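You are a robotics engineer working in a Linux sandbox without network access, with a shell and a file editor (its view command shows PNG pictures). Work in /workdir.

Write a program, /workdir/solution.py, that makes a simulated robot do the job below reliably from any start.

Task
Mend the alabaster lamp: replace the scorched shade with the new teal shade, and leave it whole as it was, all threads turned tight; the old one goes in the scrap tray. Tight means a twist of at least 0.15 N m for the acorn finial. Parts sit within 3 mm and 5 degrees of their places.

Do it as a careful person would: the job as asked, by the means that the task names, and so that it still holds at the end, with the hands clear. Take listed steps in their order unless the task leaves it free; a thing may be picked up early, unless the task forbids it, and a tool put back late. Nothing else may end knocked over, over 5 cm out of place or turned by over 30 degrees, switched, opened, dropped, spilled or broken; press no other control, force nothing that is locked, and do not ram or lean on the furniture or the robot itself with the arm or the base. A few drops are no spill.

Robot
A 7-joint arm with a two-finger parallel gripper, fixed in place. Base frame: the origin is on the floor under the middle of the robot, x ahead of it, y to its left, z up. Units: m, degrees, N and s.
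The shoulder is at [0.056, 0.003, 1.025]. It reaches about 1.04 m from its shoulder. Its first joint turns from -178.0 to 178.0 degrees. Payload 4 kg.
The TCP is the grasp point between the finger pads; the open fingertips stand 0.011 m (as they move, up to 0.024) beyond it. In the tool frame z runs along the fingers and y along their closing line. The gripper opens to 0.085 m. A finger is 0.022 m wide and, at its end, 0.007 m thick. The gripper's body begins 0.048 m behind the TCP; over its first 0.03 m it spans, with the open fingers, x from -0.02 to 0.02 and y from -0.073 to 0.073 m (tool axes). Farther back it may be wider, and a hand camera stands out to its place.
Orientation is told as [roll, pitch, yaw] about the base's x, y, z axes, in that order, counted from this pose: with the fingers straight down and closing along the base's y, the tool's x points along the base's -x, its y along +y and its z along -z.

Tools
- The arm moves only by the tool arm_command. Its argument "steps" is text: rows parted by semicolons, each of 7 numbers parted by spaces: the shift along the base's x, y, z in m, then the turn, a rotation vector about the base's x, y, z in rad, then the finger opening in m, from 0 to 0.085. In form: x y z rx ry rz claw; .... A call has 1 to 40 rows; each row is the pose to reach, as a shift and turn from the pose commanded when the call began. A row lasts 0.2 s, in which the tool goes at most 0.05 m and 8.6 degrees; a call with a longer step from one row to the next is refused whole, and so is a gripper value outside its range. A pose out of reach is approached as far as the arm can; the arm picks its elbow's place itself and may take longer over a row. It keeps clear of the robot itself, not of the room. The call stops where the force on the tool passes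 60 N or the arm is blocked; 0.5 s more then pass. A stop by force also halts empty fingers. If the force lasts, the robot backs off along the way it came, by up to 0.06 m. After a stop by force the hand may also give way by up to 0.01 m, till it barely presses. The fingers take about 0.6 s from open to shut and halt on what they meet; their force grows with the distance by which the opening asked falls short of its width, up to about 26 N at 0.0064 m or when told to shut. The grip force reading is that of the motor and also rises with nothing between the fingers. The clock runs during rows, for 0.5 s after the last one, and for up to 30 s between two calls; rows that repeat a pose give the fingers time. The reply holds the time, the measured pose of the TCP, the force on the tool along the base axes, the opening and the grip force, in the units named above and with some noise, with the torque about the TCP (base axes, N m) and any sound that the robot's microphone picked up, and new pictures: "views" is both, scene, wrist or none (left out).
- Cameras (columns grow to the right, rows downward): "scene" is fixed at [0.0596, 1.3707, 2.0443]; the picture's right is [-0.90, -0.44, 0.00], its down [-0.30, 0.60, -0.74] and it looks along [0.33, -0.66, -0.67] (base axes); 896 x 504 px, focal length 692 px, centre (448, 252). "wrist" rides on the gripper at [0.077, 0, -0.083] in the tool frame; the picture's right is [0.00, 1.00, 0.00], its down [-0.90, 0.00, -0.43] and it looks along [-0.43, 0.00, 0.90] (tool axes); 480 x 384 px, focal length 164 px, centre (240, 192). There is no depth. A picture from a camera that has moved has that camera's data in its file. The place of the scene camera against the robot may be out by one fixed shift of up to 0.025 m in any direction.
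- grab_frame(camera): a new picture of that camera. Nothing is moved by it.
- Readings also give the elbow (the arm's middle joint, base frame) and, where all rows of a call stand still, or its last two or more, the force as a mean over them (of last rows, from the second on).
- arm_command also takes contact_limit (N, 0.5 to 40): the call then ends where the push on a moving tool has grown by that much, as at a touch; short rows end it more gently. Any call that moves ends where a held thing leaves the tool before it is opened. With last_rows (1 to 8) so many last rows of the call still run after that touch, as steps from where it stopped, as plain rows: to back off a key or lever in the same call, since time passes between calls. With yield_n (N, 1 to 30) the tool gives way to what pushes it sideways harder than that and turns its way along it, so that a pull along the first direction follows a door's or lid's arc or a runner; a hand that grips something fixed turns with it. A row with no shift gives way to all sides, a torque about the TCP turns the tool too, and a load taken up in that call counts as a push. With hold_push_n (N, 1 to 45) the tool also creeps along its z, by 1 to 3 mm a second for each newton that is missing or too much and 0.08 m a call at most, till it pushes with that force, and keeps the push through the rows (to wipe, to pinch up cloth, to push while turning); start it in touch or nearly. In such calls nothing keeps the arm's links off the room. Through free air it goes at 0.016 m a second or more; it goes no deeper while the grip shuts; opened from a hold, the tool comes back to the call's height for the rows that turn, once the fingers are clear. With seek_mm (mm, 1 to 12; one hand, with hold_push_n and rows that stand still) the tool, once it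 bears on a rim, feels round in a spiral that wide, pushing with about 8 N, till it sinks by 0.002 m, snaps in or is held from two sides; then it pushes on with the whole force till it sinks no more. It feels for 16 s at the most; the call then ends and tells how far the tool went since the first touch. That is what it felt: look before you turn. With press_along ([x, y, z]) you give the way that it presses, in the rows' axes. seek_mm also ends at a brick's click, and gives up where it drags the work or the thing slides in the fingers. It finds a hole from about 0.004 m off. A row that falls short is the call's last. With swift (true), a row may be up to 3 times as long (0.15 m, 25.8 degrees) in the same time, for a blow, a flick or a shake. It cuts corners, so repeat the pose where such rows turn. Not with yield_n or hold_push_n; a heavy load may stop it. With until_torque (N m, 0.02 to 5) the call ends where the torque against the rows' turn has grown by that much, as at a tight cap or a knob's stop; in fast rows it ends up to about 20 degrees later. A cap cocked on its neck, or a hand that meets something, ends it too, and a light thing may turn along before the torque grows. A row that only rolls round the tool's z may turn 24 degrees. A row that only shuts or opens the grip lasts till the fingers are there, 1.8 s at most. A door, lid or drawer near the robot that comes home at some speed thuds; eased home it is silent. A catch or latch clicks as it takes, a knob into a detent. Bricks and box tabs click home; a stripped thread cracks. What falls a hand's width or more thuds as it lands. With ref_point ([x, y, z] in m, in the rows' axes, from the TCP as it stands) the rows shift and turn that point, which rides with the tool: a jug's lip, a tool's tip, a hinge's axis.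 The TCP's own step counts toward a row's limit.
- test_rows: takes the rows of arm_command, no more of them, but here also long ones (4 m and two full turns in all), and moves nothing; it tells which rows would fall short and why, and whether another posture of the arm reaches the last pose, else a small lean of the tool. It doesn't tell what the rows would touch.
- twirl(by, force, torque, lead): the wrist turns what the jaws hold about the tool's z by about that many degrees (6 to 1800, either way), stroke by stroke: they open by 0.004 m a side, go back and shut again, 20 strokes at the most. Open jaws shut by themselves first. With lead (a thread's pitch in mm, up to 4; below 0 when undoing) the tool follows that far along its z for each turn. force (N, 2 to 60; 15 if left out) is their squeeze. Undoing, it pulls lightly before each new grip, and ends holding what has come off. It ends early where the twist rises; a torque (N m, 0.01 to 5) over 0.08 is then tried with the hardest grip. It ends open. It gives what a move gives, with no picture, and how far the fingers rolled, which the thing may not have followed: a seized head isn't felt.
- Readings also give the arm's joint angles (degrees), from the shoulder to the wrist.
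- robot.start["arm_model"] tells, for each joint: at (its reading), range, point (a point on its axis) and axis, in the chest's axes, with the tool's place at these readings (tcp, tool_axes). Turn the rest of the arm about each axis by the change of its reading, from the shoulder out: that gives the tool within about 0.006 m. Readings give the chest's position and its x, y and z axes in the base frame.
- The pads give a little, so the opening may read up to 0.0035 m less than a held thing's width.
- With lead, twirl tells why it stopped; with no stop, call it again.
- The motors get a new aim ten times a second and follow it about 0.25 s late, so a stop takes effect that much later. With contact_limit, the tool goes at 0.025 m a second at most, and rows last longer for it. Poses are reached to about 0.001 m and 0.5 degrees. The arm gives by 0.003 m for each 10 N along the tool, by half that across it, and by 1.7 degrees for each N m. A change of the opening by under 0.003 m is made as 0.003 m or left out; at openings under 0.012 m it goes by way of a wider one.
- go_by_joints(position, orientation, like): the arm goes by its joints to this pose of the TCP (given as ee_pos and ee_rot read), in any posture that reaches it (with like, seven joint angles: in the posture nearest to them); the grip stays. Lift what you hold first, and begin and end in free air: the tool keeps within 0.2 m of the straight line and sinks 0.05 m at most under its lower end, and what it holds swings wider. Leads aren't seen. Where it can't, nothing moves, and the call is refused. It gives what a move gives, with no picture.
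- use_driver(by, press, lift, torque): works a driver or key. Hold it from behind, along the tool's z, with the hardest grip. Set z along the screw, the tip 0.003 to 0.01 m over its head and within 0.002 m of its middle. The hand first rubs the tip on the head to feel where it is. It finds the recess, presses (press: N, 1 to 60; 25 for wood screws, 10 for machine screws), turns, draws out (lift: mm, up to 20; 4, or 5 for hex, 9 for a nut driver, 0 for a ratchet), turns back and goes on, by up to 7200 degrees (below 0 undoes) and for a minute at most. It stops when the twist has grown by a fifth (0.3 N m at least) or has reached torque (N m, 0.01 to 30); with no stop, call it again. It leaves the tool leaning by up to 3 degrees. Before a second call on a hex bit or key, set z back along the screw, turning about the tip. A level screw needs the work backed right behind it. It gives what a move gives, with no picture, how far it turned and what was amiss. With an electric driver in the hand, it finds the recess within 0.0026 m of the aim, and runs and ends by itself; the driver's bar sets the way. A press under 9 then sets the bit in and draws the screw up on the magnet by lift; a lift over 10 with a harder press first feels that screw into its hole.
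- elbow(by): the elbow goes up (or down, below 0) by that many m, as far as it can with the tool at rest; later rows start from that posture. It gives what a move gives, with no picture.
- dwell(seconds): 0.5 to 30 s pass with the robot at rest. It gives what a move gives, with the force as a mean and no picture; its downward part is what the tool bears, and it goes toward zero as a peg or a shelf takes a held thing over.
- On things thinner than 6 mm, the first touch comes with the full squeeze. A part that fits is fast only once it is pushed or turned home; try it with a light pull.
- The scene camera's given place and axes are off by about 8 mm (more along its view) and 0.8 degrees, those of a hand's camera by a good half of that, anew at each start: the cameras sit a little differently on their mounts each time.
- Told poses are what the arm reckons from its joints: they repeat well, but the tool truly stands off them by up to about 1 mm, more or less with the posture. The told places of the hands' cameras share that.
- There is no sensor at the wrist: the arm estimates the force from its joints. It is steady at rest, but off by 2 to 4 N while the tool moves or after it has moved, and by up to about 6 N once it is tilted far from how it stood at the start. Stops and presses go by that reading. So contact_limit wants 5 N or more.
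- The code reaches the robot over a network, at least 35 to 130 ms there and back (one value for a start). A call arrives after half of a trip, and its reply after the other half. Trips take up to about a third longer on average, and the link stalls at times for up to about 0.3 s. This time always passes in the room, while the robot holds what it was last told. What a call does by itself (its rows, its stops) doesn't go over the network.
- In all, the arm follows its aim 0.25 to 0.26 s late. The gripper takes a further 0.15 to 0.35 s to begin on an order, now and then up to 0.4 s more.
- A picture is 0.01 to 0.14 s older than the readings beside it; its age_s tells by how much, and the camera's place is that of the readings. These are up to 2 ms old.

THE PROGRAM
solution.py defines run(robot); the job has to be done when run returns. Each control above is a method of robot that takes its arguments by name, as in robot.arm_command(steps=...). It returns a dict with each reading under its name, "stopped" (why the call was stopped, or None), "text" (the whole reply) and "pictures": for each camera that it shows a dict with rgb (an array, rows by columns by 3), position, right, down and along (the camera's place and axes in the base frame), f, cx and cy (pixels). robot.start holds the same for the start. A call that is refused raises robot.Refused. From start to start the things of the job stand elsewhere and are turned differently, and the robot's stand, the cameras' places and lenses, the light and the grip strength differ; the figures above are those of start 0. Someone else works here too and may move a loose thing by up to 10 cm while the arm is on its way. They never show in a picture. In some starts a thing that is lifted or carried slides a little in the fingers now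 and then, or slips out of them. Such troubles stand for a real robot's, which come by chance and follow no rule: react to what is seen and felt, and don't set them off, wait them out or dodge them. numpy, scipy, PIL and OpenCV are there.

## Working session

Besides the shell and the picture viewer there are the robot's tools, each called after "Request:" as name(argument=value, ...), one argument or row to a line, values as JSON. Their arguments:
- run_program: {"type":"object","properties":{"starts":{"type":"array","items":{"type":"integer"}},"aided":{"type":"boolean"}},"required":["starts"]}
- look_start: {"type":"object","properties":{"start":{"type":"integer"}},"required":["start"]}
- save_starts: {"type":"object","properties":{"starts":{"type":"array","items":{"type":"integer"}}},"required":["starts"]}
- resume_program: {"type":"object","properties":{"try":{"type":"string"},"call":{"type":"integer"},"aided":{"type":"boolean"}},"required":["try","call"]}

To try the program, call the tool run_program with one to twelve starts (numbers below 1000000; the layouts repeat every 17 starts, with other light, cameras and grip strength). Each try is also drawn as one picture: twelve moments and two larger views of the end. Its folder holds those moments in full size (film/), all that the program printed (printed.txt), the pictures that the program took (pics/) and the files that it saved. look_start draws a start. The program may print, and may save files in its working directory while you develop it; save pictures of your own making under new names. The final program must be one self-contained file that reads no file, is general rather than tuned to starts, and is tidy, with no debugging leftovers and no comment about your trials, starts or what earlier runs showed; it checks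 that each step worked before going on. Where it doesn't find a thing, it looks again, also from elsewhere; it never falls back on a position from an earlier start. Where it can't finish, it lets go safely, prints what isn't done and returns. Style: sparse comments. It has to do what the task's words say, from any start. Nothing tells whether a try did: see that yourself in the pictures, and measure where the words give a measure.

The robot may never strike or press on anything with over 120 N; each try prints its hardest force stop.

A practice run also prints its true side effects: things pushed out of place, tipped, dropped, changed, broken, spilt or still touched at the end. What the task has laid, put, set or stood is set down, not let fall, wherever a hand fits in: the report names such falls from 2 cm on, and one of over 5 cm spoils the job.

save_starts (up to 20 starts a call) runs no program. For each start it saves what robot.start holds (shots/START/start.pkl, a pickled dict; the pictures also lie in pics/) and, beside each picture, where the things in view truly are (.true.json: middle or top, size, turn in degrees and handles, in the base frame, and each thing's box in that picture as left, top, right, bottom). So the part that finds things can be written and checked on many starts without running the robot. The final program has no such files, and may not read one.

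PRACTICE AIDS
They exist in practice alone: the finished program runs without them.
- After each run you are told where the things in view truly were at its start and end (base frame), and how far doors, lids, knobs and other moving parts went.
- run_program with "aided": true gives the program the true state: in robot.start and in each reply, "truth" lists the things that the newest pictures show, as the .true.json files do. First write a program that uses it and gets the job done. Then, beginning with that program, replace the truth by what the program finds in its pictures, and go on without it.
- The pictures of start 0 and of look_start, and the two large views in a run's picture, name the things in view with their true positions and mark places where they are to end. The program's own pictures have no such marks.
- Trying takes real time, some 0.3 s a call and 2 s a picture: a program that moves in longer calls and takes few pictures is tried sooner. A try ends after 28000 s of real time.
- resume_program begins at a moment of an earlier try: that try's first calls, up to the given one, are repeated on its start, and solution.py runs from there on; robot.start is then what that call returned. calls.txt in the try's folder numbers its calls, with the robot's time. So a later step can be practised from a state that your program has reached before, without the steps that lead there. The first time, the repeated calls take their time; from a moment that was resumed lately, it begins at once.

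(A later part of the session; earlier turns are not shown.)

```bash
cd /workdir/dev; ls; wc -l motion.py vision.py parts.py job.py; cat build.sh; cat job.py
```

```text
aided.py
blib.py
build.sh
dump.py
expA.py
expB.py
expC.py
expD.py
expE.py
expF.py
expG.py
harness.py
hl.py
inject.py
job.py
job_v1.py
lib.py
mont.py
motion.py
mounts.pkl
mounts17.pkl
parts.py
plan.py
t1.py
t10.py
t11.py
t12.py
t13.py
t14.py
t15.py
t16.py
t17.py
t18.py
t19.py
t2.py
t20.py
t21.py
t22.py
t23.py
t24.py
t25.py
t26.py
t27.py
t28.py
t29.py
t3.py
t30.py
t31.py
t32.py
t33.py
t34.py
t4.py
t5.py
t6.py
t7.py
t8.py
t9.py
v2
vision.py
vlib.py
  202 motion.py
  320 vision.py
   54 parts.py
  850 job.py
 1426 total
#!/bin/bash
cd /workdir/dev; cat motion.py vision.py parts.py job.py > ../solution.py
[ "$1" = final ] || cat harness.py >> ../solution.py
python3 -m py_compile ../solution.py; python3 -m pyflakes ../solution.py 2>/dev/null | head


def fit_shade(view, foot):
    return refine(view, [HUB, SKIRT] + RIM, foot, free=range(5), windows=(5, 3, 1.5))[0]


def find_top(view, near):
    """A shade's pose from close above, where its top hides its skirt: by its hub, rim and spokes. Or None."""
    foot, scores = search(view, [HUB], near, 0.022)
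    pose = fit_shade(view, foot)
    return pose if scores[0] > 0.15 and spoke_heading(view, pose)[1] > 8 else None


class Bench:
    """What the hand's camera has learnt of the table and the things on it."""

    def __init__(self, robot, arm):
        self.robot, self.arm = robot, arm
        self.mount, self.balance = np.zeros(3), None
        self.table = self.lamp = self.tray = None
        self.stack, self.places = [OLD, DISC, ROSETTE, FINIAL], {}
        self.cells = grid(arm.shoulder[:2] + [0.5, 0.0], 0.7, 0.01)
        self.bare = np.zeros(len(self.cells), bool)

    def look(self):
        picture = self.robot.grab_frame(camera="wrist")["pictures"]["wrist"]
        if self.balance is None:
            rgb = picture["rgb"].reshape(-1, 3) + 1.0
            bright = rgb[rgb.mean(1) >= np.percentile(rgb.mean(1), 60)]
            grey = np.median(bright[np.argsort(bright[:, 0] / bright[:, 2])[:len(bright) // 2]], 0)
            self.balance = grey[1] / grey
        return View(picture, self.arm, self.balance, self.mount)

    def overviews(self):
        """Pictures of the whole table, each from another place."""
        arm = self.arm
        for x, y, z in ((0.45, 0.08, 0.2), (0.42, 0.32, 0.15), (0.45, -0.2, 0.15), (0.54, 0.1, 0.12)):
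            place = arm.shoulder + [x, y, z]
            arm.move(at(arm.aim, max(arm.aim[2], place[2] - 0.04)))
            arm.move(place, yaw=180.0, lean=10.0, claw=OPEN)
            yield self.look()

    def on_lamp(self, part):
        return at(self.lamp, self.table + part.seat)

    def note_bare(self, view):
        if NEW in self.places:
            self.find_lying(view, NEW, 0.13)
        view.hide_round(LAMP_RINGS, at(self.lamp, self.table))
        pixels = view.pixel(np.c_[self.cells, np.full(len(self.cells), self.table)])
        steep = np.linalg.norm(self.cells - view.eye[:2], axis=1) < 1.3 * (view.eye[2] - self.table)
        seen = steep & (sample(view.clear, pixels) > 0.99)
        self.bare[seen] = sample(cv2.medianBlur(view.colour("bare"), 5), pixels)[seen] > 0.4

    def obstacles(self, without, now=False):
        """What stands in the hand's way now, or else what will once both shades are in their places."""
        places = self.places if now else {OLD: self.tray[0], **self.places}
        things = [(xy, part.rings) for part, xy in places.items() if part is not without]
        things.append((self.lamp, BARE_LAMP_RINGS if now and not self.stack else LAMP_RINGS))
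        return things + [(xy, RIM_POST) for xy in tray_rim(*self.tray)]

    def in_tray(self, xy, margin):
        centre, turn = self.tray
        return np.abs((xy - centre) @ np.array([heading(turn), heading(turn + 90)]).T).max(-1) < TRAY_HALF - margin

    def room(self, p, part, yaws, lean=0.0, now=False):
        """The gap between the hand at p and all but that part, for each of these yaws."""
        balls = p + np.array([HAND[:, :3] @ self.arm.axes(p, yaw, lean).T for yaw in yaws])
        low = balls[..., 2] - HAND[:, 3] - self.table
        gaps = [np.linalg.norm(balls[..., :2] - xy, axis=-1) - np.interp(low, rings[:, 1], rings[:, 0], right=-1.0)
                for xy, rings in self.obstacles(part, now)]
        return np.min(np.array(gaps) - HAND[:, 3], (0, 2))

    def roomiest_yaw(self, p, part, lean=0.0):
        """The yaw at which the hand at p has the most room, and that room."""
        turns = np.arange(-120.0, 121.0, 10.0) * (0.5 if lean else 1.0)
        room = self.room(p, part, self.arm.easy_yaw(p) + turns, lean)
        best = np.argmax(np.minimum(room, 0.03) - 1e-4 * abs(turns))
        return self.arm.easy_yaw(p) + turns[best], room[best]

    def as_image(self, marked):
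        side = int(np.sqrt(len(self.cells)))
        return marked.reshape(side, side).astype(np.uint8)

    def depth_in(self, marked):
        """How far each cell lies from the border of the marked ones."""
        return 0.01 * cv2.distanceTransform(self.as_image(marked), cv2.DIST_L2, 5).ravel() - 0.005

    def table_top(self):
        labels = cv2.connectedComponents(self.as_image(self.bare))[1]
        top = self.as_image(labels == np.argmax(np.bincount(labels.ravel(), self.bare)))
        return cv2.fillConvexPoly(top, cv2.convexHull(cv2.findNonZero(top)), 1)

    def vacate(self, part):
        """Counts the place of a part that has been taken up as bare."""
        xy = self.places.pop(part)
        self.bare |= (np.linalg.norm(self.cells - xy, axis=1) < part.radius + 0.04) & (self.table_top().ravel() > 0)

    def free_spot(self, part, near, roomy=False):
        """A place on the bare table, in upright reach and close to near, with room for the part and the hand.

        What can roll is kept from the table's edge. A roomy place also lets the hand turn about, or lie low."""
        room = self.depth_in(self.bare & ~self.in_tray(self.cells, -0.01))
        for xy, rings in self.obstacles(part):
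            room = np.minimum(room, np.linalg.norm(self.cells - xy, axis=1) - rings[0, 0])
        room -= part.radius
        radius = np.linalg.norm(self.cells - self.arm.shoulder[:2], axis=1)
        merit = np.minimum(room, 0.05) - 0.1 * np.linalg.norm(self.cells - near, axis=1)
        merit -= 0.2 * np.maximum(radius - 0.6, 0)
        if part.resting:
            merit += 0.5 * np.minimum(self.depth_in(self.table_top()), 0.2)
        if NEW in self.places and part is not NEW:
            spare = self.places[NEW]
            inward = self.arm.shoulder[:2] + heading(self.arm.azimuth(spare)) * min(self.arm.radius(spare), 0.66)
            merit -= np.maximum(0.14 + part.radius - np.linalg.norm(self.cells - inward, axis=1), 0)
        fit = np.flatnonzero((room > 0.01) & (radius > (0.57 if roomy else 0.36)) & (radius < 0.69))
        spots = []
        for cell in fit[np.argsort(-merit[fit])][:None if roomy else 600:4]:
            p = at(self.cells[cell], self.table + part.grip)
            yaw, gap = self.roomiest_yaw(p, part)
            if roomy:
                yaw = self.arm.easy_yaw(p)
                gap = min(self.room(p, part, [yaw + turn], lean)[0]
                          for turn, lean in ((0, 0), (180, 0), (0, LOW_LEAN / 2), (0, LOW_LEAN)))
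            if gap > 0.005:
                spots.append((merit[cell] + 3 * min(gap, 0.02), cell, yaw))
        if not spots:
            raise Trouble(f"there is no free place for the {part.name}")
        _, cell, yaw = max(spots)
        return self.cells[cell], yaw

    def find(self, view, part, centre, reach):
        """The part's pose if it shows within reach of centre, else None."""
        taken = [self.lamp] + [xy for other, xy in self.places.items() if other.spoked and other is not part]

        def allowed(places):
            far = np.linalg.norm(places - self.arm.shoulder[:2], axis=1)
            gap = np.linalg.norm(places[:, None] - taken, axis=2).min(1)
            return (far > 0.25) & (far < 0.98) & (gap > 0.035 + part.radius)

        foot, scores = search(view, part.cues, centre, reach, allowed)
        pose, share = refine(view, part.edges, foot)
        return pose if np.all(scores > part.least) and (part.spoked or share > 0.25) else None

    def find_lying(self, view, part, reach):
        """The pose of a part that stands on the table or in the tray, tried nearest to its last known place first."""
        sizes = [size for size in (0.012, 0.13) if size < reach] + [reach]
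        poses = (self.find(view, part, at(self.places[part], self.table + rise), size)
                 for size in sizes for rise in ((0.0, 0.015) if part.spoked else (0.0,)))
        pose = next((pose for pose in poses if pose is not None), None)
        if part.spoked and view.eye[2] < self.table + 0.3:
            pose = find_top(view, at(self.places[part], self.table + 0.005) if pose is None else pose[:3])
        if pose is not None:
            self.places[part] = pose[:2]
        return pose

    def seek(self, part):
        for view in self.overviews():
            if self.find_lying(view, part, 0.7) is not None:
                return
        raise Mislaid(f"the {part.name} is not to be seen standing on the table")

    def glints(self, view, part):
        """Places on the table or in the tray at which the view shows what may be this small part."""
        for other, xy in self.places.items():
            if other is not part:
                view.hide_round(HUB.rings if other.spoked else other.rings[-1:], at(xy, self.table), 0.004)
        view.hide_round(np.array([(0.012, 0.18), (0.012, 0.22)]), at(self.lamp, self.table), 0.003)
        found = []
        for area, ray in patches(view, part.resting.colour):
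            depth = (view.eye[2] - self.table - 0.01) / -ray[2]
            place = at(view.eye + depth * ray, self.table)
            around = view.pixel(place + [at(0.03 * heading(turn), 0) for turn in range(0, 360, 30)])
            in_tray = self.in_tray(place[:2], 0.0)
            lies_low = in_tray or sample(view.colour("bare"), around).mean() > 0.2
            if lies_low and 0.1 < area * (depth / view.f / part.radius) ** 2 < 10 and self.arm.radius(place) < 0.95:
                match = part.resting.match(view, place)
                if match and match[0].min() < 0.004:
                    found.append((match[0].min(), *(place + TRAY_FLOOR * in_tray * UP)))
        return [np.array(place) for _, *place in sorted(found)]

    def seek_tray(self):
        for view in self.overviews():
            self.tray = find_tray(view, self.table, self.lamp, 0.6)
            if self.tray is not None:
                return
        raise Trouble("the scrap tray is not to be seen")

    def seek_lamp(self):
        for view in self.overviews():
            foot = find_lamp(view)
            if foot is not None:
                return view, foot
        raise Trouble("the lamp is not to be seen")

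    def sight_disc(self, foot):
        """Views of the disc from close above with the hand at three turns, and where it shows in each."""
        views, feet = [], []
        for rise, turn in ((0.14, 0), (0.07, 90), (0.07, -90), (0.07, 0)):
            place = foot if len(feet) < 2 else feet[0]
            self.arm.move(place + rise * UP, yaw=self.arm.easy_yaw(place) + turn)
            views.append(self.look())
            start, scores = search(views[-1], LAMP_TOP, foot, 0.02)
            pose, share = refine(views[-1], [PLATE], start, free=(0, 1, 2), windows=(4, 3, 1.5))
            if scores.min() < 0.2 or share < 0.3:
                raise Setback("the lamp's top doesn't show clearly")
            foot = pose[:3]
            feet.append(foot)
        return views[1:], feet[1:]

    def survey(self):
        """Finds the things, the camera's true place on the hand, and by a touch on the disc the table's height."""
        arm = self.arm
        arm.unfold(10.0)
        overview, foot = self.seek_lamp()
        views, feet = self.sight_disc(foot)
        foot = np.mean(feet[:2], 0)
        arm.move(foot + 0.05 * UP, claw=0.045, step=0.01)
        felt = arm.feel_down(foot[2] + 0.005, step=0.001)
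        height = arm.position[2] - 0.0217 - 0.003
        arm.move(foot + 0.08 * UP, step=0.01)
        mount, self.lamp, misfit = calibrate(views, feet, height)
        if not felt or misfit > 0.0025:
            raise Setback("the diffuser disc isn't where it was seen")
        self.mount, self.table = self.mount + mount, height - DISC.seat
        overview.eye = overview.eye + mount @ overview.axes
        self.tray = find_tray(overview, self.table, self.lamp, 0.6)
        if self.tray is None:
            self.seek_tray()
        self.places[NEW] = self.lamp
        if self.find_lying(overview, NEW, 0.7) is None:
            self.seek(NEW)
        self.note_bare(overview)


class Job:
    def __init__(self, robot):
        self.arm = Arm(robot)
        self.bench = Bench(robot, self.arm)
        self.held = None
        self.offset = np.zeros(3)
        self.spoke_yaw = None
        self.astray = set()
        self.screwed = THREAD

    # Moving

    def check_hold(self):
        part = self.held
        if part and (self.arm.lost_hold or not part.widths[0] <= self.arm.width <= part.widths[1]):
            self.bench.places[part] = (self.arm.position + self.hanging())[:2]
            self.held = None
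            self.astray.add(part)
            raise Setback(f"the {part.name} left the fingers")

    def go(self, *targets, **options):
        arrived = self.arm.move(*targets, **options)
        self.check_hold()
        if not arrived:
            raise Setback("the arm was stopped on its way")

    def feel(self, target, force=5.0, step=0.0015, **options):
        """Goes gently; tells whether something was met."""
        met = not self.arm.move(target, step=step, contact_limit=force, **options)
        self.check_hold()
        return met

    def clear_height(self):
        """The least height of the TCP at which the hand and what it holds pass over the stud."""
        part = self.held
        return self.bench.table + STUD_TOP + (part.grip + (0.03 if part.spoked else 0.008) if part else 0.055)

    def travel(self, target, **options):
        """Goes over the lamp's top to a place above target, and down to it."""
        arm = self.arm
        if arm.contorted and not self.held:
            arm.unfold(arm.azimuth(target))
        high = max(self.clear_height(), target[2])
        way = [target]
        if np.linalg.norm((target - arm.aim)[:2]) > 0.03:
            way = [at(arm.aim, max(high, arm.aim[2])), at(target, high), target]
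        self.go(*way, step=0.02 if self.held else 0.03, **options)
        arm.raise_elbow()

    def descend(self, target, **options):
        """Like travel, but feels its way down, for places where something unknown may stand."""
        self.travel(at(target, max(target[2], self.bench.table + 0.285)), **options)
        if self.feel(target, force=8.0, step=0.005, lean=options.get("lean", 0.0)):
< truncated lines 359-579 >
...down()
        self.go(at(arm.aim, bench.table + 0.275), step=0.01)
        raise Setback(f"the {part.name} doesn't come off the lamp's foot")

    def regain(self, part):
        """Finds a part that isn't where it should be: it may have fallen back on to the stud."""
        bench = self.bench
        if self.held:
            self.put_down()
        over_stud = len(bench.stack) == part.layer and np.linalg.norm(bench.places[part] - bench.lamp) < 0.04
        if over_stud and self.sits(self.look_down(bench.lamp), part):
            bench.stack.append(part)
            del bench.places[part]
        elif part.resting:
            self.stand_up(part)
        elif part.spoked and np.linalg.norm(bench.places[part] - bench.lamp) < 0.15 and self.lift_off_foot(part):
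            if part is NEW:
                self.lay_aside()
        elif bench.find_lying(self.look_down(bench.places[part]), part, 0.25) is None:
            bench.seek(part)
        self.astray.remove(part)

    # The lamp

    def sits(self, view, part):
        cues = part.cues[:1 + part.spoked]
        scores = search(view, cues, self.finial_foot() if part is FINIAL else self.bench.on_lamp(part), 0.004)[1]
        return np.all(scores > part.least[:len(cues)])

    def fix_lamp(self, view, reach=0.012):
        """Measures the lamp's axis by what is uppermost on it."""
        bench = self.bench
        top = bench.stack[-1] if bench.stack else None
        if top is None:
            edges, foot = [SADDLE], at(bench.lamp, bench.table)
        elif top.spoked:
            edges, foot = [HUB, SKIRT] + (RIM if top is NEW else []), bench.on_lamp(top)
        else:
            edges, foot = [PLATE], bench.on_lamp(DISC)
            if top is ROSETTE:
                edges.append(Edge(ROSETTE.edges[0].rings + [0, ROSETTE.seat - DISC.seat], "copper"))
        foot, scores = search(view, edges[:2], foot, reach)
        pose, share = refine(view, edges, foot)
        if scores[0] < 0.3 or share < 0.15:
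            return False
        bench.lamp = pose[:2]
        return True

    def over_lamp(self, rise, aside=0.0, **options):
        """Goes over the lamp's axis and gives a picture in which that axis was found."""
        arm, bench = self.arm, self.bench
        for _ in range(4):
            before = bench.lamp
            yaw = options.setdefault("yaw", arm.easy_yaw(before))
            shift = aside * heading(yaw) - (self.hanging(yaw)[:2] if self.held else 0)
            self.travel(at(before + shift, bench.table + rise), **options)
            view = bench.look()
            if self.held:
                rings = self.held.rings[-1:] if self.held.spoked else self.held.rings
                view.hide_round(rings, arm.position + self.hanging())
            if not (self.fix_lamp(view) or self.fix_lamp(view, 0.13)):
                aside += 0.015
            elif np.linalg.norm(bench.lamp - before) < 0.006:
                return view
        raise Trouble("the lamp's top is not to be seen")

    def comes_up(self, rise=0.008):
        """Pulls lightly on the gripped part, and eases off again if the lamp holds it."""
        start = self.arm.aim
        if self.feel(start + rise * UP, force=8.0, step=max(0.001, rise / 12)):
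            self.go(start, step=0.002)
            return False
        return True

    def stroke(self, degrees):
        """Turns the gripped finial in one go, following its thread; undoing, with a light pull."""
        arm = self.arm
        pull = 0.0013 * (degrees < 0) * UP
        arm.move(arm.aim + pull)
        arm.move(arm.aim - degrees * PITCH * UP, yaw=arm.yaw - degrees)
        arm.move(arm.aim - pull)
        self.screwed += degrees

    def finial_foot(self):
        return self.bench.on_lamp(FINIAL) + np.clip(THREAD - self.screwed, 0, THREAD) * PITCH * UP

    def unscrew(self):
        """Undoes the finial. Let go at the thread's end it catches again, so the last strokes are made in one grip."""
        arm, bench = self.arm, self.bench
        self.over_lamp(0.28, claw=0.045)
        if self.feel(self.finial_foot() + (FINIAL.grip + 0.001) * UP, force=7.0, step=0.003):
            raise Setback("the fingers met the finial")
        for _ in range(6):
            if self.screwed > 150:
                stop = arm.twirl(by=-float(min(self.screwed - 90, 900)), lead=-1, force=30)
                self.screwed = 0.0 if "come off" in stop else self.screwed + arm.state["fingers rolled"]
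        arm.jaws(FINIAL.opening)
        self.go(self.finial_foot() + FINIAL.grip * UP, yaw=arm.easy_yaw(bench.lamp) - 130, step=0.002)
        if self.shut_on(FINIAL, self.finial_foot()):
            bench.stack.pop()
            for _ in range(6):
                if self.screwed > 15:
                    self.stroke(-min(self.screwed + 25, 175))
                left, self.screwed = self.screwed, 0.0
                if self.comes_up():
                    return self.go(at(arm.aim, self.clear_height()), step=0.006)
                self.screwed = left
                self.stroke(-20)
            bench.stack.append(FINIAL)
            self.let_go()
        raise Setback("the finial didn't come off")

    def take_off(self, part):
        """Draws the uppermost part straight up off the stud."""
        arm, bench = self.arm, self.bench
        view = self.over_lamp(0.275, claw=part.opening)
        foot = bench.on_lamp(part)
        grips = self.spoke_grips(view, np.r_[foot, 0, 0]) if part.spoked else [(foot + part.grip * UP, arm.yaw, 0.0)]
        for p, yaw, _ in grips:
            if part.spoked:
                self.go(at(p, arm.aim[2]), yaw=yaw)
            if not self.feel(p, force=7.0, step=0.003) and self.shut_on(part, foot):
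                bench.stack.pop()
                self.spoke_yaw = yaw
                if self.comes_up(min(self.clear_height() - p[2], 0.045)):
                    return self.go(at(p, self.clear_height()), step=0.015)
                bench.stack.append(part)
                self.let_go(0.0)
            self.go(at(arm.aim, bench.table + 0.275))
        raise Setback(f"the {part.name} didn't come off")

    def put_down(self):
        """Lowers what is held till it rests on something, and lets go."""
        self.feel(at(self.arm.aim, self.bench.table + self.held.grip - 0.01), step=0.003, lean=self.arm.lean)
        self.let_go()

    def set_down(self, xy, yaw):
        """Lowers the held part till it stands, and lets go; or tells that something is in the way."""
        arm, bench, part = self.arm, self.bench, self.held
        rest = at(xy, bench.table) - self.hanging(yaw)
        self.travel(rest + 0.11 * UP, yaw=yaw)
        blocked = self.feel(rest + 0.022 * UP, force=8.0, step=0.005)
        if blocked or (self.feel(rest - 0.012 * UP) and arm.position[2] > rest[2] + 0.019):
            self.go(rest + 0.13 * UP)
            return False
        bench.places[part] = xy
        self.let_go()
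        return True

    def lay_aside(self):
        arm, bench, part = self.arm, self.bench, self.held
        view = bench.look()
        view.hide_round(part.rings, arm.position + self.hanging())
        bench.note_bare(view)
        for _ in range(4):
            xy, yaw = bench.free_spot(part, bench.lamp)
            if self.set_down(xy, yaw):
                bench.find_lying(bench.look(), part, 0.012)
                return
            bench.bare &= np.linalg.norm(bench.cells - xy, axis=1) > 0.04
        raise Trouble(f"the {part.name} can't be laid aside")

    def scrap(self):
        arm, bench = self.arm, self.bench
        for _ in range(3):
            xy = bench.tray[0]
            yaw = arm.easy_yaw(xy) + np.clip(wrap(arm.yaw - arm.easy_yaw(arm.aim)), -60, 60)
            if self.set_down(xy, yaw):
                break
            view = bench.look()
            view.hide_round(OLD.rings, arm.position + self.hanging())
            bench.tray = find_tray(view, bench.table, xy, 0.13) or bench.tray
        else:
            raise Trouble("the scorched shade doesn't go into the tray")
        if not self.scrapped():
            raise Setback("the scorched shade isn't in the tray")

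    def scrapped(self):
        arm, bench = self.arm, self.bench
        xy, yaw = bench.tray[0], arm.easy_yaw(bench.tray[0])
        self.travel(at(xy + 0.05 * heading(yaw), bench.table + 0.27), yaw=yaw)
        view = bench.look()
        pose = bench.find_lying(view, OLD, 0.13)
        view.hide_round(OLD.rings, at(bench.places[OLD], bench.table))
        bench.tray = find_tray(view, bench.table, xy, 0.13) or bench.tray
        return pose is not None and bench.in_tray(pose[:2], OLD.radius - 0.004)

    def fix_held(self, view):
        """Measures where the held part sits in the fingers; tells whether it shows there and hangs straight."""
        arm, part = self.arm, self.held
        taken = arm.position + self.hanging()
        if part.spoked:
            view.hide_round(HUB.rings, taken, 0.008, clear=1.0)
        edges = [HUB] if part.spoked else part.edges
        foot, scores = search(view, edges, taken, 0.004)
        tilt = 0.0
        if part.spoked:
            pose = fit_shade(view, foot)
            foot, tilt = hub_of(pose) - SPOKE_HEIGHT * UP, np.degrees(np.hypot(*pose[3:]))
        foot = refine(view, edges, foot)[0][:3]
        self.offset = self.offset + arm.turn.inv().apply(foot - taken)
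        return scores[0] > 0.15 and tilt < 3.5

    def put_on(self, part):
        """Threads the held part on to the stud, feeling for it touch by touch, and lowers it to its seat."""
        arm, bench = self.arm, self.bench
        yaw = self.spoke_yaw if part.spoked else arm.easy_yaw(bench.lamp)
        if part.spoked:
            self.over_lamp(self.clear_height() - bench.table, part.aside, yaw=yaw)
        entry = STUD_TOP - SPOKE_HEIGHT * part.spoked
        seat, spacing = (entry - 0.002, 0.0012) if part is FINIAL else (part.seat, 0.0016)
        for count in (7, 19, 37):
            self.over_lamp(entry + part.grip + 0.016, part.aside, yaw=yaw)
            if not self.fix_held(bench.look()):
                break
            for nudge in NUDGES[:count]:
                base = at(bench.lamp + spacing * nudge, bench.table) - self.hanging(yaw)
                self.go(at(base, arm.aim[2]), base + (entry + 0.005) * UP, yaw=yaw, step=0.006)
                self.feel(base + (seat - 0.002) * UP, step=0.001)
                height = arm.position[2] - base[2]
                if self.is_on(part, height - seat, max(0.008, entry + 0.006 - height)):
                    return bench.stack.append(part)
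                self.offset[2] -= np.clip(height - entry - 0.0006, 0.0, 0.003)
        self.lay_aside()
        if part.resting:
            self.astray.add(part)
        raise Setback(f"the {part.name} doesn't go on to the stud as it is held")

    def is_on(self, part, short, rise):
        """Whether the part went down to its seat, or the finial took the thread. If not, it is lifted again."""
        if part is not FINIAL:
            return short < 0.003 or not self.comes_up(rise)
        self.screwed = 0.0
        if short > 0.0012 and self.comes_up():
            return False
        self.stroke(140)
        if self.comes_up():
            self.screwed = 0.0
        return self.screwed > 0

    def screw(self):
        arm, bench = self.arm, self.bench
        self.held, firm = None, 0
        for _ in range(8):
            stop = arm.twirl(by=900, lead=1, force=30, torque=TIGHT)
            self.screwed += arm.state["fingers rolled"]
            firm = firm + 1 if "torque" in stop else 0
            if firm == 2 or (stop and not firm):
                break
        arm.jaws(0.045)
        self.go(at(arm.aim, bench.table + 0.275), step=0.01)
        if firm < 2 or self.screwed < THREAD - 180:
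            raise Trouble("the finial didn't turn down tight")

    # The steps

    def attempt(self, step, *arguments):
        for _ in range(7):
            try:
                return step(*arguments)
            except Setback as setback:
                print(f"Trying again: {setback}.")
                reason = setback
        raise Trouble(reason)

    def acquire(self, part):
        if part in self.astray:
            self.regain(part)
        if self.held is None and part in self.bench.stack:
            if part is FINIAL:
                self.unscrew()
            else:
                self.take_off(part)
        if self.held is None:
            self.fetch(part)

    def remove(self, part):
        with suppress(Mislaid):
            if part in self.astray:
                self.regain(part)
            if part in self.bench.stack or self.held:
                self.acquire(part)
                self.lay_aside()

    def discard(self):
        if OLD in self.astray:
            self.regain(OLD)
        if self.held or OLD in self.bench.stack or not self.scrapped():
            self.acquire(OLD)
            self.scrap()

    def gather(self):
        """With the shade off, looks again for what fell and couldn't be had."""
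        for part in list(self.astray):
            with suppress(Mislaid):
                self.regain(part)

    def fit(self, part):
        self.acquire(part)
        self.put_on(part)
        if part is FINIAL:
            self.screw()
        else:
            self.let_go(self.bench.table + 0.275 - self.arm.aim[2])

    def inspect(self):
        self.discard()
        view = self.over_lamp(0.29, claw=OPEN)
        if not (self.sits(view, FINIAL) and self.sits(view, DISC)):
            raise Trouble("the lamp doesn't look whole")

    def leave_in_tray(self):
        self.travel(at(self.bench.tray[0], self.clear_height()))
        self.put_down()

    def withdraw(self):
        """Sets down what is held, and takes the hand clear."""
        arm = self.arm
        for way in (self.lay_aside, self.leave_in_tray, self.put_down):
            with suppress(Trouble, arm.robot.Refused):
                if self.held:
                    way()
        with suppress(arm.robot.Refused):
            arm.move(at(arm.aim, max(arm.aim[2], arm.shoulder[2] + 0.03)))
            arm.move(arm.shoulder + at(0.42 * heading(arm.azimuth(arm.aim)), 0.15), claw=OPEN)


def run(robot):
    job = Job(robot)
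    steps = [("finding the things", job.bench.survey)]
    steps += [(f"taking off the {part.name}", job.remove, part) for part in (FINIAL, ROSETTE, DISC)]
    steps += [("scrapping the scorched shade", job.discard), ("gathering the parts", job.gather)]
    steps += [(f"fitting the {part.name}", job.fit, part) for part in (NEW, DISC, ROSETTE, FINIAL)]
    steps += [("the last check", job.inspect)]
    try:
        while steps:
            job.attempt(*steps[0][1:])
            steps.pop(0)
        print("The lamp is mended.")
    except (Trouble, robot.Refused) as reason:
        print(f"Stopped: {reason}. Not done: {', '.join(step[0] for step in steps)}.")
    job.withdraw()
```

```bash
cd /workdir/dev; sed -n 310,540p job.py
```

```text
        self.held = None
        self.go(arm.aim - rise * arm.axes(arm.aim, arm.yaw, arm.lean)[:, 2], lean=arm.lean, step=0.015)

    # Taking hold

    def spoke_grips(self, view, pose):
        """Pinches on a shade's spokes as (TCP, yaw, lean), the handiest first."""
        arm = self.arm
        first, clarity = spoke_heading(view, pose)
        if clarity < 8:
            raise Setback("the shade's spokes don't show")
        easy, grips = arm.easy_yaw(pose), []
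        for turn in sorted(wrap(first + np.array([0, 120, 240]) - easy), key=abs):
            lean = arm.lean_needed(pose[:3] + at(0.026 * heading(easy + turn), 0.125), 0.985)
            lean = lean and max(lean, 4.0)
            out = 0.026 + 0.008 * np.sin(np.radians(lean))
            p = pose[:3] + tilt_matrix(pose) @ at(out * heading(easy + turn), NEW.grip)
            run, side = heading(easy + turn - arm.easy_yaw(p))
            grips.append((p, arm.easy_yaw(p) + np.degrees(np.arctan2(side, run * np.cos(np.radians(lean)))), lean))
        return grips

    def table_grip(self, view, part, pose):
        if part.spoked:
            return self.spoke_grips(view, pose)[0]
        p = pose[:3] + part.grip * UP
        lean = self.arm.lean_needed(p + 0.03 * UP, 0.985)
        lean = lean and max(lean, 4.0)
        yaw, room = self.bench.roomiest_yaw(p, part, lean)
        if room < -0.008:
            raise Mislaid(f"there is no room for the hand at the {part.name}")
        return p + 0.011 * np.sin(np.radians(lean)) * UP, yaw, lean

    def pick(self, part):
        """Takes a part from the table or the tray, looking again up to the last moment. Tells the hand's lean."""
        arm, bench = self.arm, self.bench
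        xy = bench.places[part]
        lean = arm.lean_needed(at(xy, bench.table + part.grip + 0.06))
        back = heading(arm.easy_yaw(xy)) * (0.026 * part.spoked + 0.1 * np.sin(np.radians(lean)))
        yaw = arm.easy_yaw(xy) if part.spoked else self.table_grip(None, part, at(xy, bench.table))[1]
        self.travel(at(xy + back, bench.table + (0.19 if part.spoked else 0.15)), yaw=yaw, lean=lean, claw=part.opening)
        view = bench.look()
        pose = bench.find_lying(view, part, 0.25)
        if pose is None:
            self.astray.add(part)
            raise Setback(f"the {part.name} isn't standing where it was")
        if np.linalg.norm(pose[:2] - xy) > 0.04:
            raise Setback(f"the {part.name} has been moved")
        p, yaw, lean = self.table_grip(view, part, pose)
        axis = arm.axes(p, yaw, lean)[:, 2]
        self.go(at(p - 0.05 * axis, arm.aim[2]), yaw=yaw, lean=lean)
        for depth, leeway in ((0.05, 0.006), (0.0, 0.004)):
            met = self.feel(p - depth * axis, force=7.0, step=0.005 if depth else 0.003, lean=lean)
            seen = None if met else bench.find_lying(bench.look(), part, 0.012)
            if seen is None or np.linalg.norm((hub_of(seen) - hub_of(pose))[:2]) > leeway:
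                break
            p, pose = p + hub_of(seen) - hub_of(pose), seen
        else:
            if self.shut_on(part, pose[:3]):
                bench.vacate(part)
                return lean
        if part.resting:
            self.astray.add(part)
        self.go(p - 0.09 * axis, lean=lean)
        raise Setback(f"the {part.name} isn't where it was")

    def fetch(self, part):
        """Gets a part into the upright hand; one that stands too far off is first set down nearer."""
        arm, bench = self.arm, self.bench
        while lean := self.pick(part):
            xy, _ = bench.free_spot(part, (arm.position + self.hanging())[:2])
            floor, turn = arm.aim[2], arm.azimuth(xy) - arm.azimuth(arm.aim)
            goal = xy - Rotation.from_euler("z", turn, degrees=True).apply(self.hanging())[:2]
            self.go(arm.aim + 0.035 * UP - at(0.03 * heading(arm.azimuth(arm.aim)), 0), lean=lean, step=0.01)
            if self.feel(at(goal, floor + 0.035), force=8.0, step=0.005, yaw=arm.yaw + turn, lean=lean):
                xy = (arm.position + self.hanging())[:2]
            self.feel(at(arm.aim, floor - 0.004), lean=lean)
            bench.places[part] = xy
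            self.let_go()
        self.go(arm.aim + 0.03 * UP, step=0.01)

    # What has fallen

    def look_down(self, xy):
        self.travel(at(xy, self.bench.table + 0.29), yaw=self.arm.easy_yaw(xy), claw=OPEN)
        return self.bench.look()

    def study(self, part, place):
        """From three sides: the middle and the axis of the small part that lies at place, or None."""
        arm, bench = self.arm, self.bench
        matches = []
        for turn in (-95, 95, 175):
            yaw = arm.easy_yaw(place) + turn
            for rise, aside in ((0.07, 0.037), (0.17, 0.06), (0.285, 0.05)):
                p = at(place[:2] - aside * heading(yaw), bench.table + rise)
                p += at(0.1 * np.sin(np.radians(arm.lean_needed(p))) * heading(arm.easy_yaw(p)), 0.0)
                if bench.room(p, part, [yaw], arm.lean_needed(p), now=True)[0] > 0.025:
                    break
            self.descend(p, yaw=yaw, claw=OPEN)
            match = part.resting.match(bench.look(), place)
            if match and match[0].min() < 0.0012:
                matches.append(match)
                place = at(match[1][np.argmin(match[0])], place[2])
        if matches:
            misfits, middles = (np.array(values) for values in zip(*matches))
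            best = np.argmin((misfits ** 2).sum(0))
            if misfits[:, best].mean() < 0.0012 and np.ptp(middles[:, best], axis=0).max() < 0.012:
                return middles[:, best].mean(0), part.resting.axes[best]
        return None

    def spot(self, part):
        """Where and how a small part lies: its middle, its axis, and the level under it."""
        bench = self.bench
        if DISC in bench.stack and np.linalg.norm(bench.places[part] - bench.lamp) < 0.15:
            foot, scores = search(self.look_down(bench.lamp), part.cues, at(bench.lamp, bench.table + DISC_TOP), 0.06,
                                  lambda places: abs(np.linalg.norm(places - bench.lamp, axis=1) - 0.039) < 0.014)
            if scores[0] > part.least[0]:
                return foot + 0.005 * UP, UP, foot[2]
        for view in chain([self.look_down(bench.places[part])], bench.overviews()):
            places = bench.glints(view, part)
            bench.note_bare(view)
            for place in places[:3]:
                if found := self.study(part, place):
                    bench.places[part] = found[0][:2]
                    return *found, place[2]
        raise Mislaid(f"the {part.name} is not to be seen")

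    def take_fallen(self, part, middle, axis, level):
        """Grips a small part across its axis as far as room and reach allow."""
        arm, bench = self.arm, self.bench
        lean = arm.lean_needed(middle + 0.05 * UP, 0.985)
        easy, along = arm.easy_yaw(middle), np.degrees(np.arctan2(-axis[1], -axis[0]))
        yaws = easy + np.arange(-175.0, 176.0, 5.0)
        if level > bench.table + 0.1:
            out = middle[:2] - bench.lamp
            merit = -abs(wrap(yaws - np.degrees(np.arctan2(out[1], out[0])), 180)) - 0.01 * abs(yaws - easy)
        else:
            room = bench.room(at(middle, level + 0.025), part, yaws, lean, now=True)
            askew = (abs(wrap(yaws - along, 180)) + 0.12 * abs(wrap(yaws - along))) * (axis[2] < 0.9)
            strain = 0.01 * abs(yaws - easy) + 20 * np.maximum(abs(yaws - easy) * lean / 30 - 45, 0)
            merit = 5000 * np.minimum(room, 0.006) + 20000 * np.minimum(room, 0.0) - askew - strain
            if room[np.argmax(merit)] < -0.02:
                raise Mislaid(f"there is no room for the hand at the {part.name}")
        yaw = yaws[np.argmax(merit)]
        axes = arm.axes(middle, yaw, lean)
        clearance = abs(axes[2]) @ [0.011, part.opening / 2 + 0.007, tip_length(part.opening)] + 0.0015
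        p = middle + axes[:, 2] * (level + clearance - middle[2]) / axes[2, 2]
        self.descend(p - 0.04 * axes[:, 2], yaw=yaw, lean=lean, claw=part.opening)
        self.feel(p, force=6.0, lean=lean)
        if not self.shut_on(part, middle):
            self.go(at(p - 0.1 * axes[:, 2], level + 0.1), lean=lean)
            raise Setback(f"the fingers missed the {part.name}")

    def stand_up(self, part):
        """Brings a small part on to its foot on the open table; one that lies is tipped up by leaning the hand."""
        arm, bench = self.arm, self.bench
        for _ in range(6):
            middle, axis, level = self.spot(part)
            stands = axis[2] > 0.9 and level == bench.table
            if stands and bench.roomiest_yaw(at(middle, level + part.grip), part)[1] > 0:
                return
            xy, yaw = bench.free_spot(part, bench.lamp, roomy=True)
            self.take_fallen(part, middle, axis, level)
            forward, sideways, down = axis @ arm.turn.as_matrix() @ FLIP
            tilt = np.degrees(np.arctan2(forward, -down)) % 360
            tips = abs(sideways) < 0.6 and 45 < tilt < 170
            lean = 0.0 if not tips else LOW_LEAN if tilt < LOW_LEAN + 35 else min(tilt - 90, LOW_LEAN)
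            self.go(at(arm.aim, arm.aim[2] + 0.04), lean=arm.lean, step=0.01)
            self.travel(at(xy, bench.table + 0.1), yaw=yaw + 175 * (forward < -0.5))
            self.go(at(xy, bench.table + 0.06), lean=lean)
            self.feel(at(xy, bench.table + 0.015), lean=lean)
            bench.places[part] = xy
            self.let_go()
            self.go(at(arm.aim, bench.table + 0.17))
        raise Mislaid(f"the {part.name} can't be stood upright")

    def lift_off_foot(self, part):
        """If a shade has fallen round the lamp's foot, lifts it by the spoke farthest from the harp."""
        arm, bench = self.arm, self.bench
        view = self.look_down(bench.lamp + 0.12 * heading(arm.easy_yaw(bench.lamp)))
        foot, scores = search(view, part.cues, at(bench.lamp, bench.table + 0.004), 0.035)
        if np.any(scores[[0, 2]] < 2 * part.least[[0, 2]]):
            return False
        out = foot[:2] - bench.lamp
        spoke = np.degrees(np.arctan2(out[1], out[0]))
        for rise in (0.275, 0.2):
            yaw = arm.easy_yaw(foot) + np.clip(wrap(spoke + 180 - arm.easy_yaw(foot)), -172, 172)
            self.descend(at(foot[:2] + 0.04 * heading(spoke), bench.table + rise), yaw=yaw, claw=part.opening)
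            view = bench.look()
            pose = find_top(view, foot)
            if pose is None:
                raise Setback(f"the {part.name}'s spokes don't show")
            foot, spoke = pose[:3], spoke + wrap(spoke_heading(view, pose)[0] - spoke, 120)
        p = foot + tilt_matrix(pose) @ at(0.037 * heading(spoke), part.grip)
        if not self.feel(at(p, arm.aim[2])) and not self.feel(p, force=7.0, step=0.003) and self.shut_on(part, foot):
            free = bench.lamp + 0.03 * heading(spoke) - self.hanging()[:2]
            if not any(self.feel(way, force=10.0, step=0.003) for way in (
                    p + 0.015 * UP, at(free, p[2] + 0.04), at(free, self.clear_height()))):
                del bench.places[part]
                return True
            self.put_down()
        self.go(at(arm.aim, bench.table + 0.275), step=0.01)
        raise Setback(f"the {part.name} doesn't come off the lamp's foot")

    def regain(self, part):
        """Finds a part that isn't where it should be: it may have fallen back on to the stud."""
        bench = self.bench
        if self.held:
            self.put_down()
        over_stud = len(bench.stack) == part.layer and np.linalg.norm(bench.places[part] - bench.lamp) < 0.04
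        if over_stud and self.sits(self.look_down(bench.lamp), part):
            bench.stack.append(part)
            del bench.places[part]
        elif part.resting:
            self.stand_up(part)
        elif part.spoked and np.linalg.norm(bench.places[part] - bench.lamp) < 0.15 and self.lift_off_foot(part):
            if part is NEW:
                self.lay_aside()
        elif bench.find_lying(self.look_down(bench.places[part]), part, 0.25) is None:
            bench.seek(part)
        self.astray.remove(part)

    # The lamp

    def sits(self, view, part):
        cues = part.cues[:1 + part.spoked]
        scores = search(view, cues, self.finial_foot() if part is FINIAL else self.bench.on_lamp(part), 0.004)[1]
        return np.all(scores > part.least[:len(cues)])

    def fix_lamp(self, view, reach=0.012):
        """Measures the lamp's axis by what is uppermost on it."""
        bench = self.bench
```

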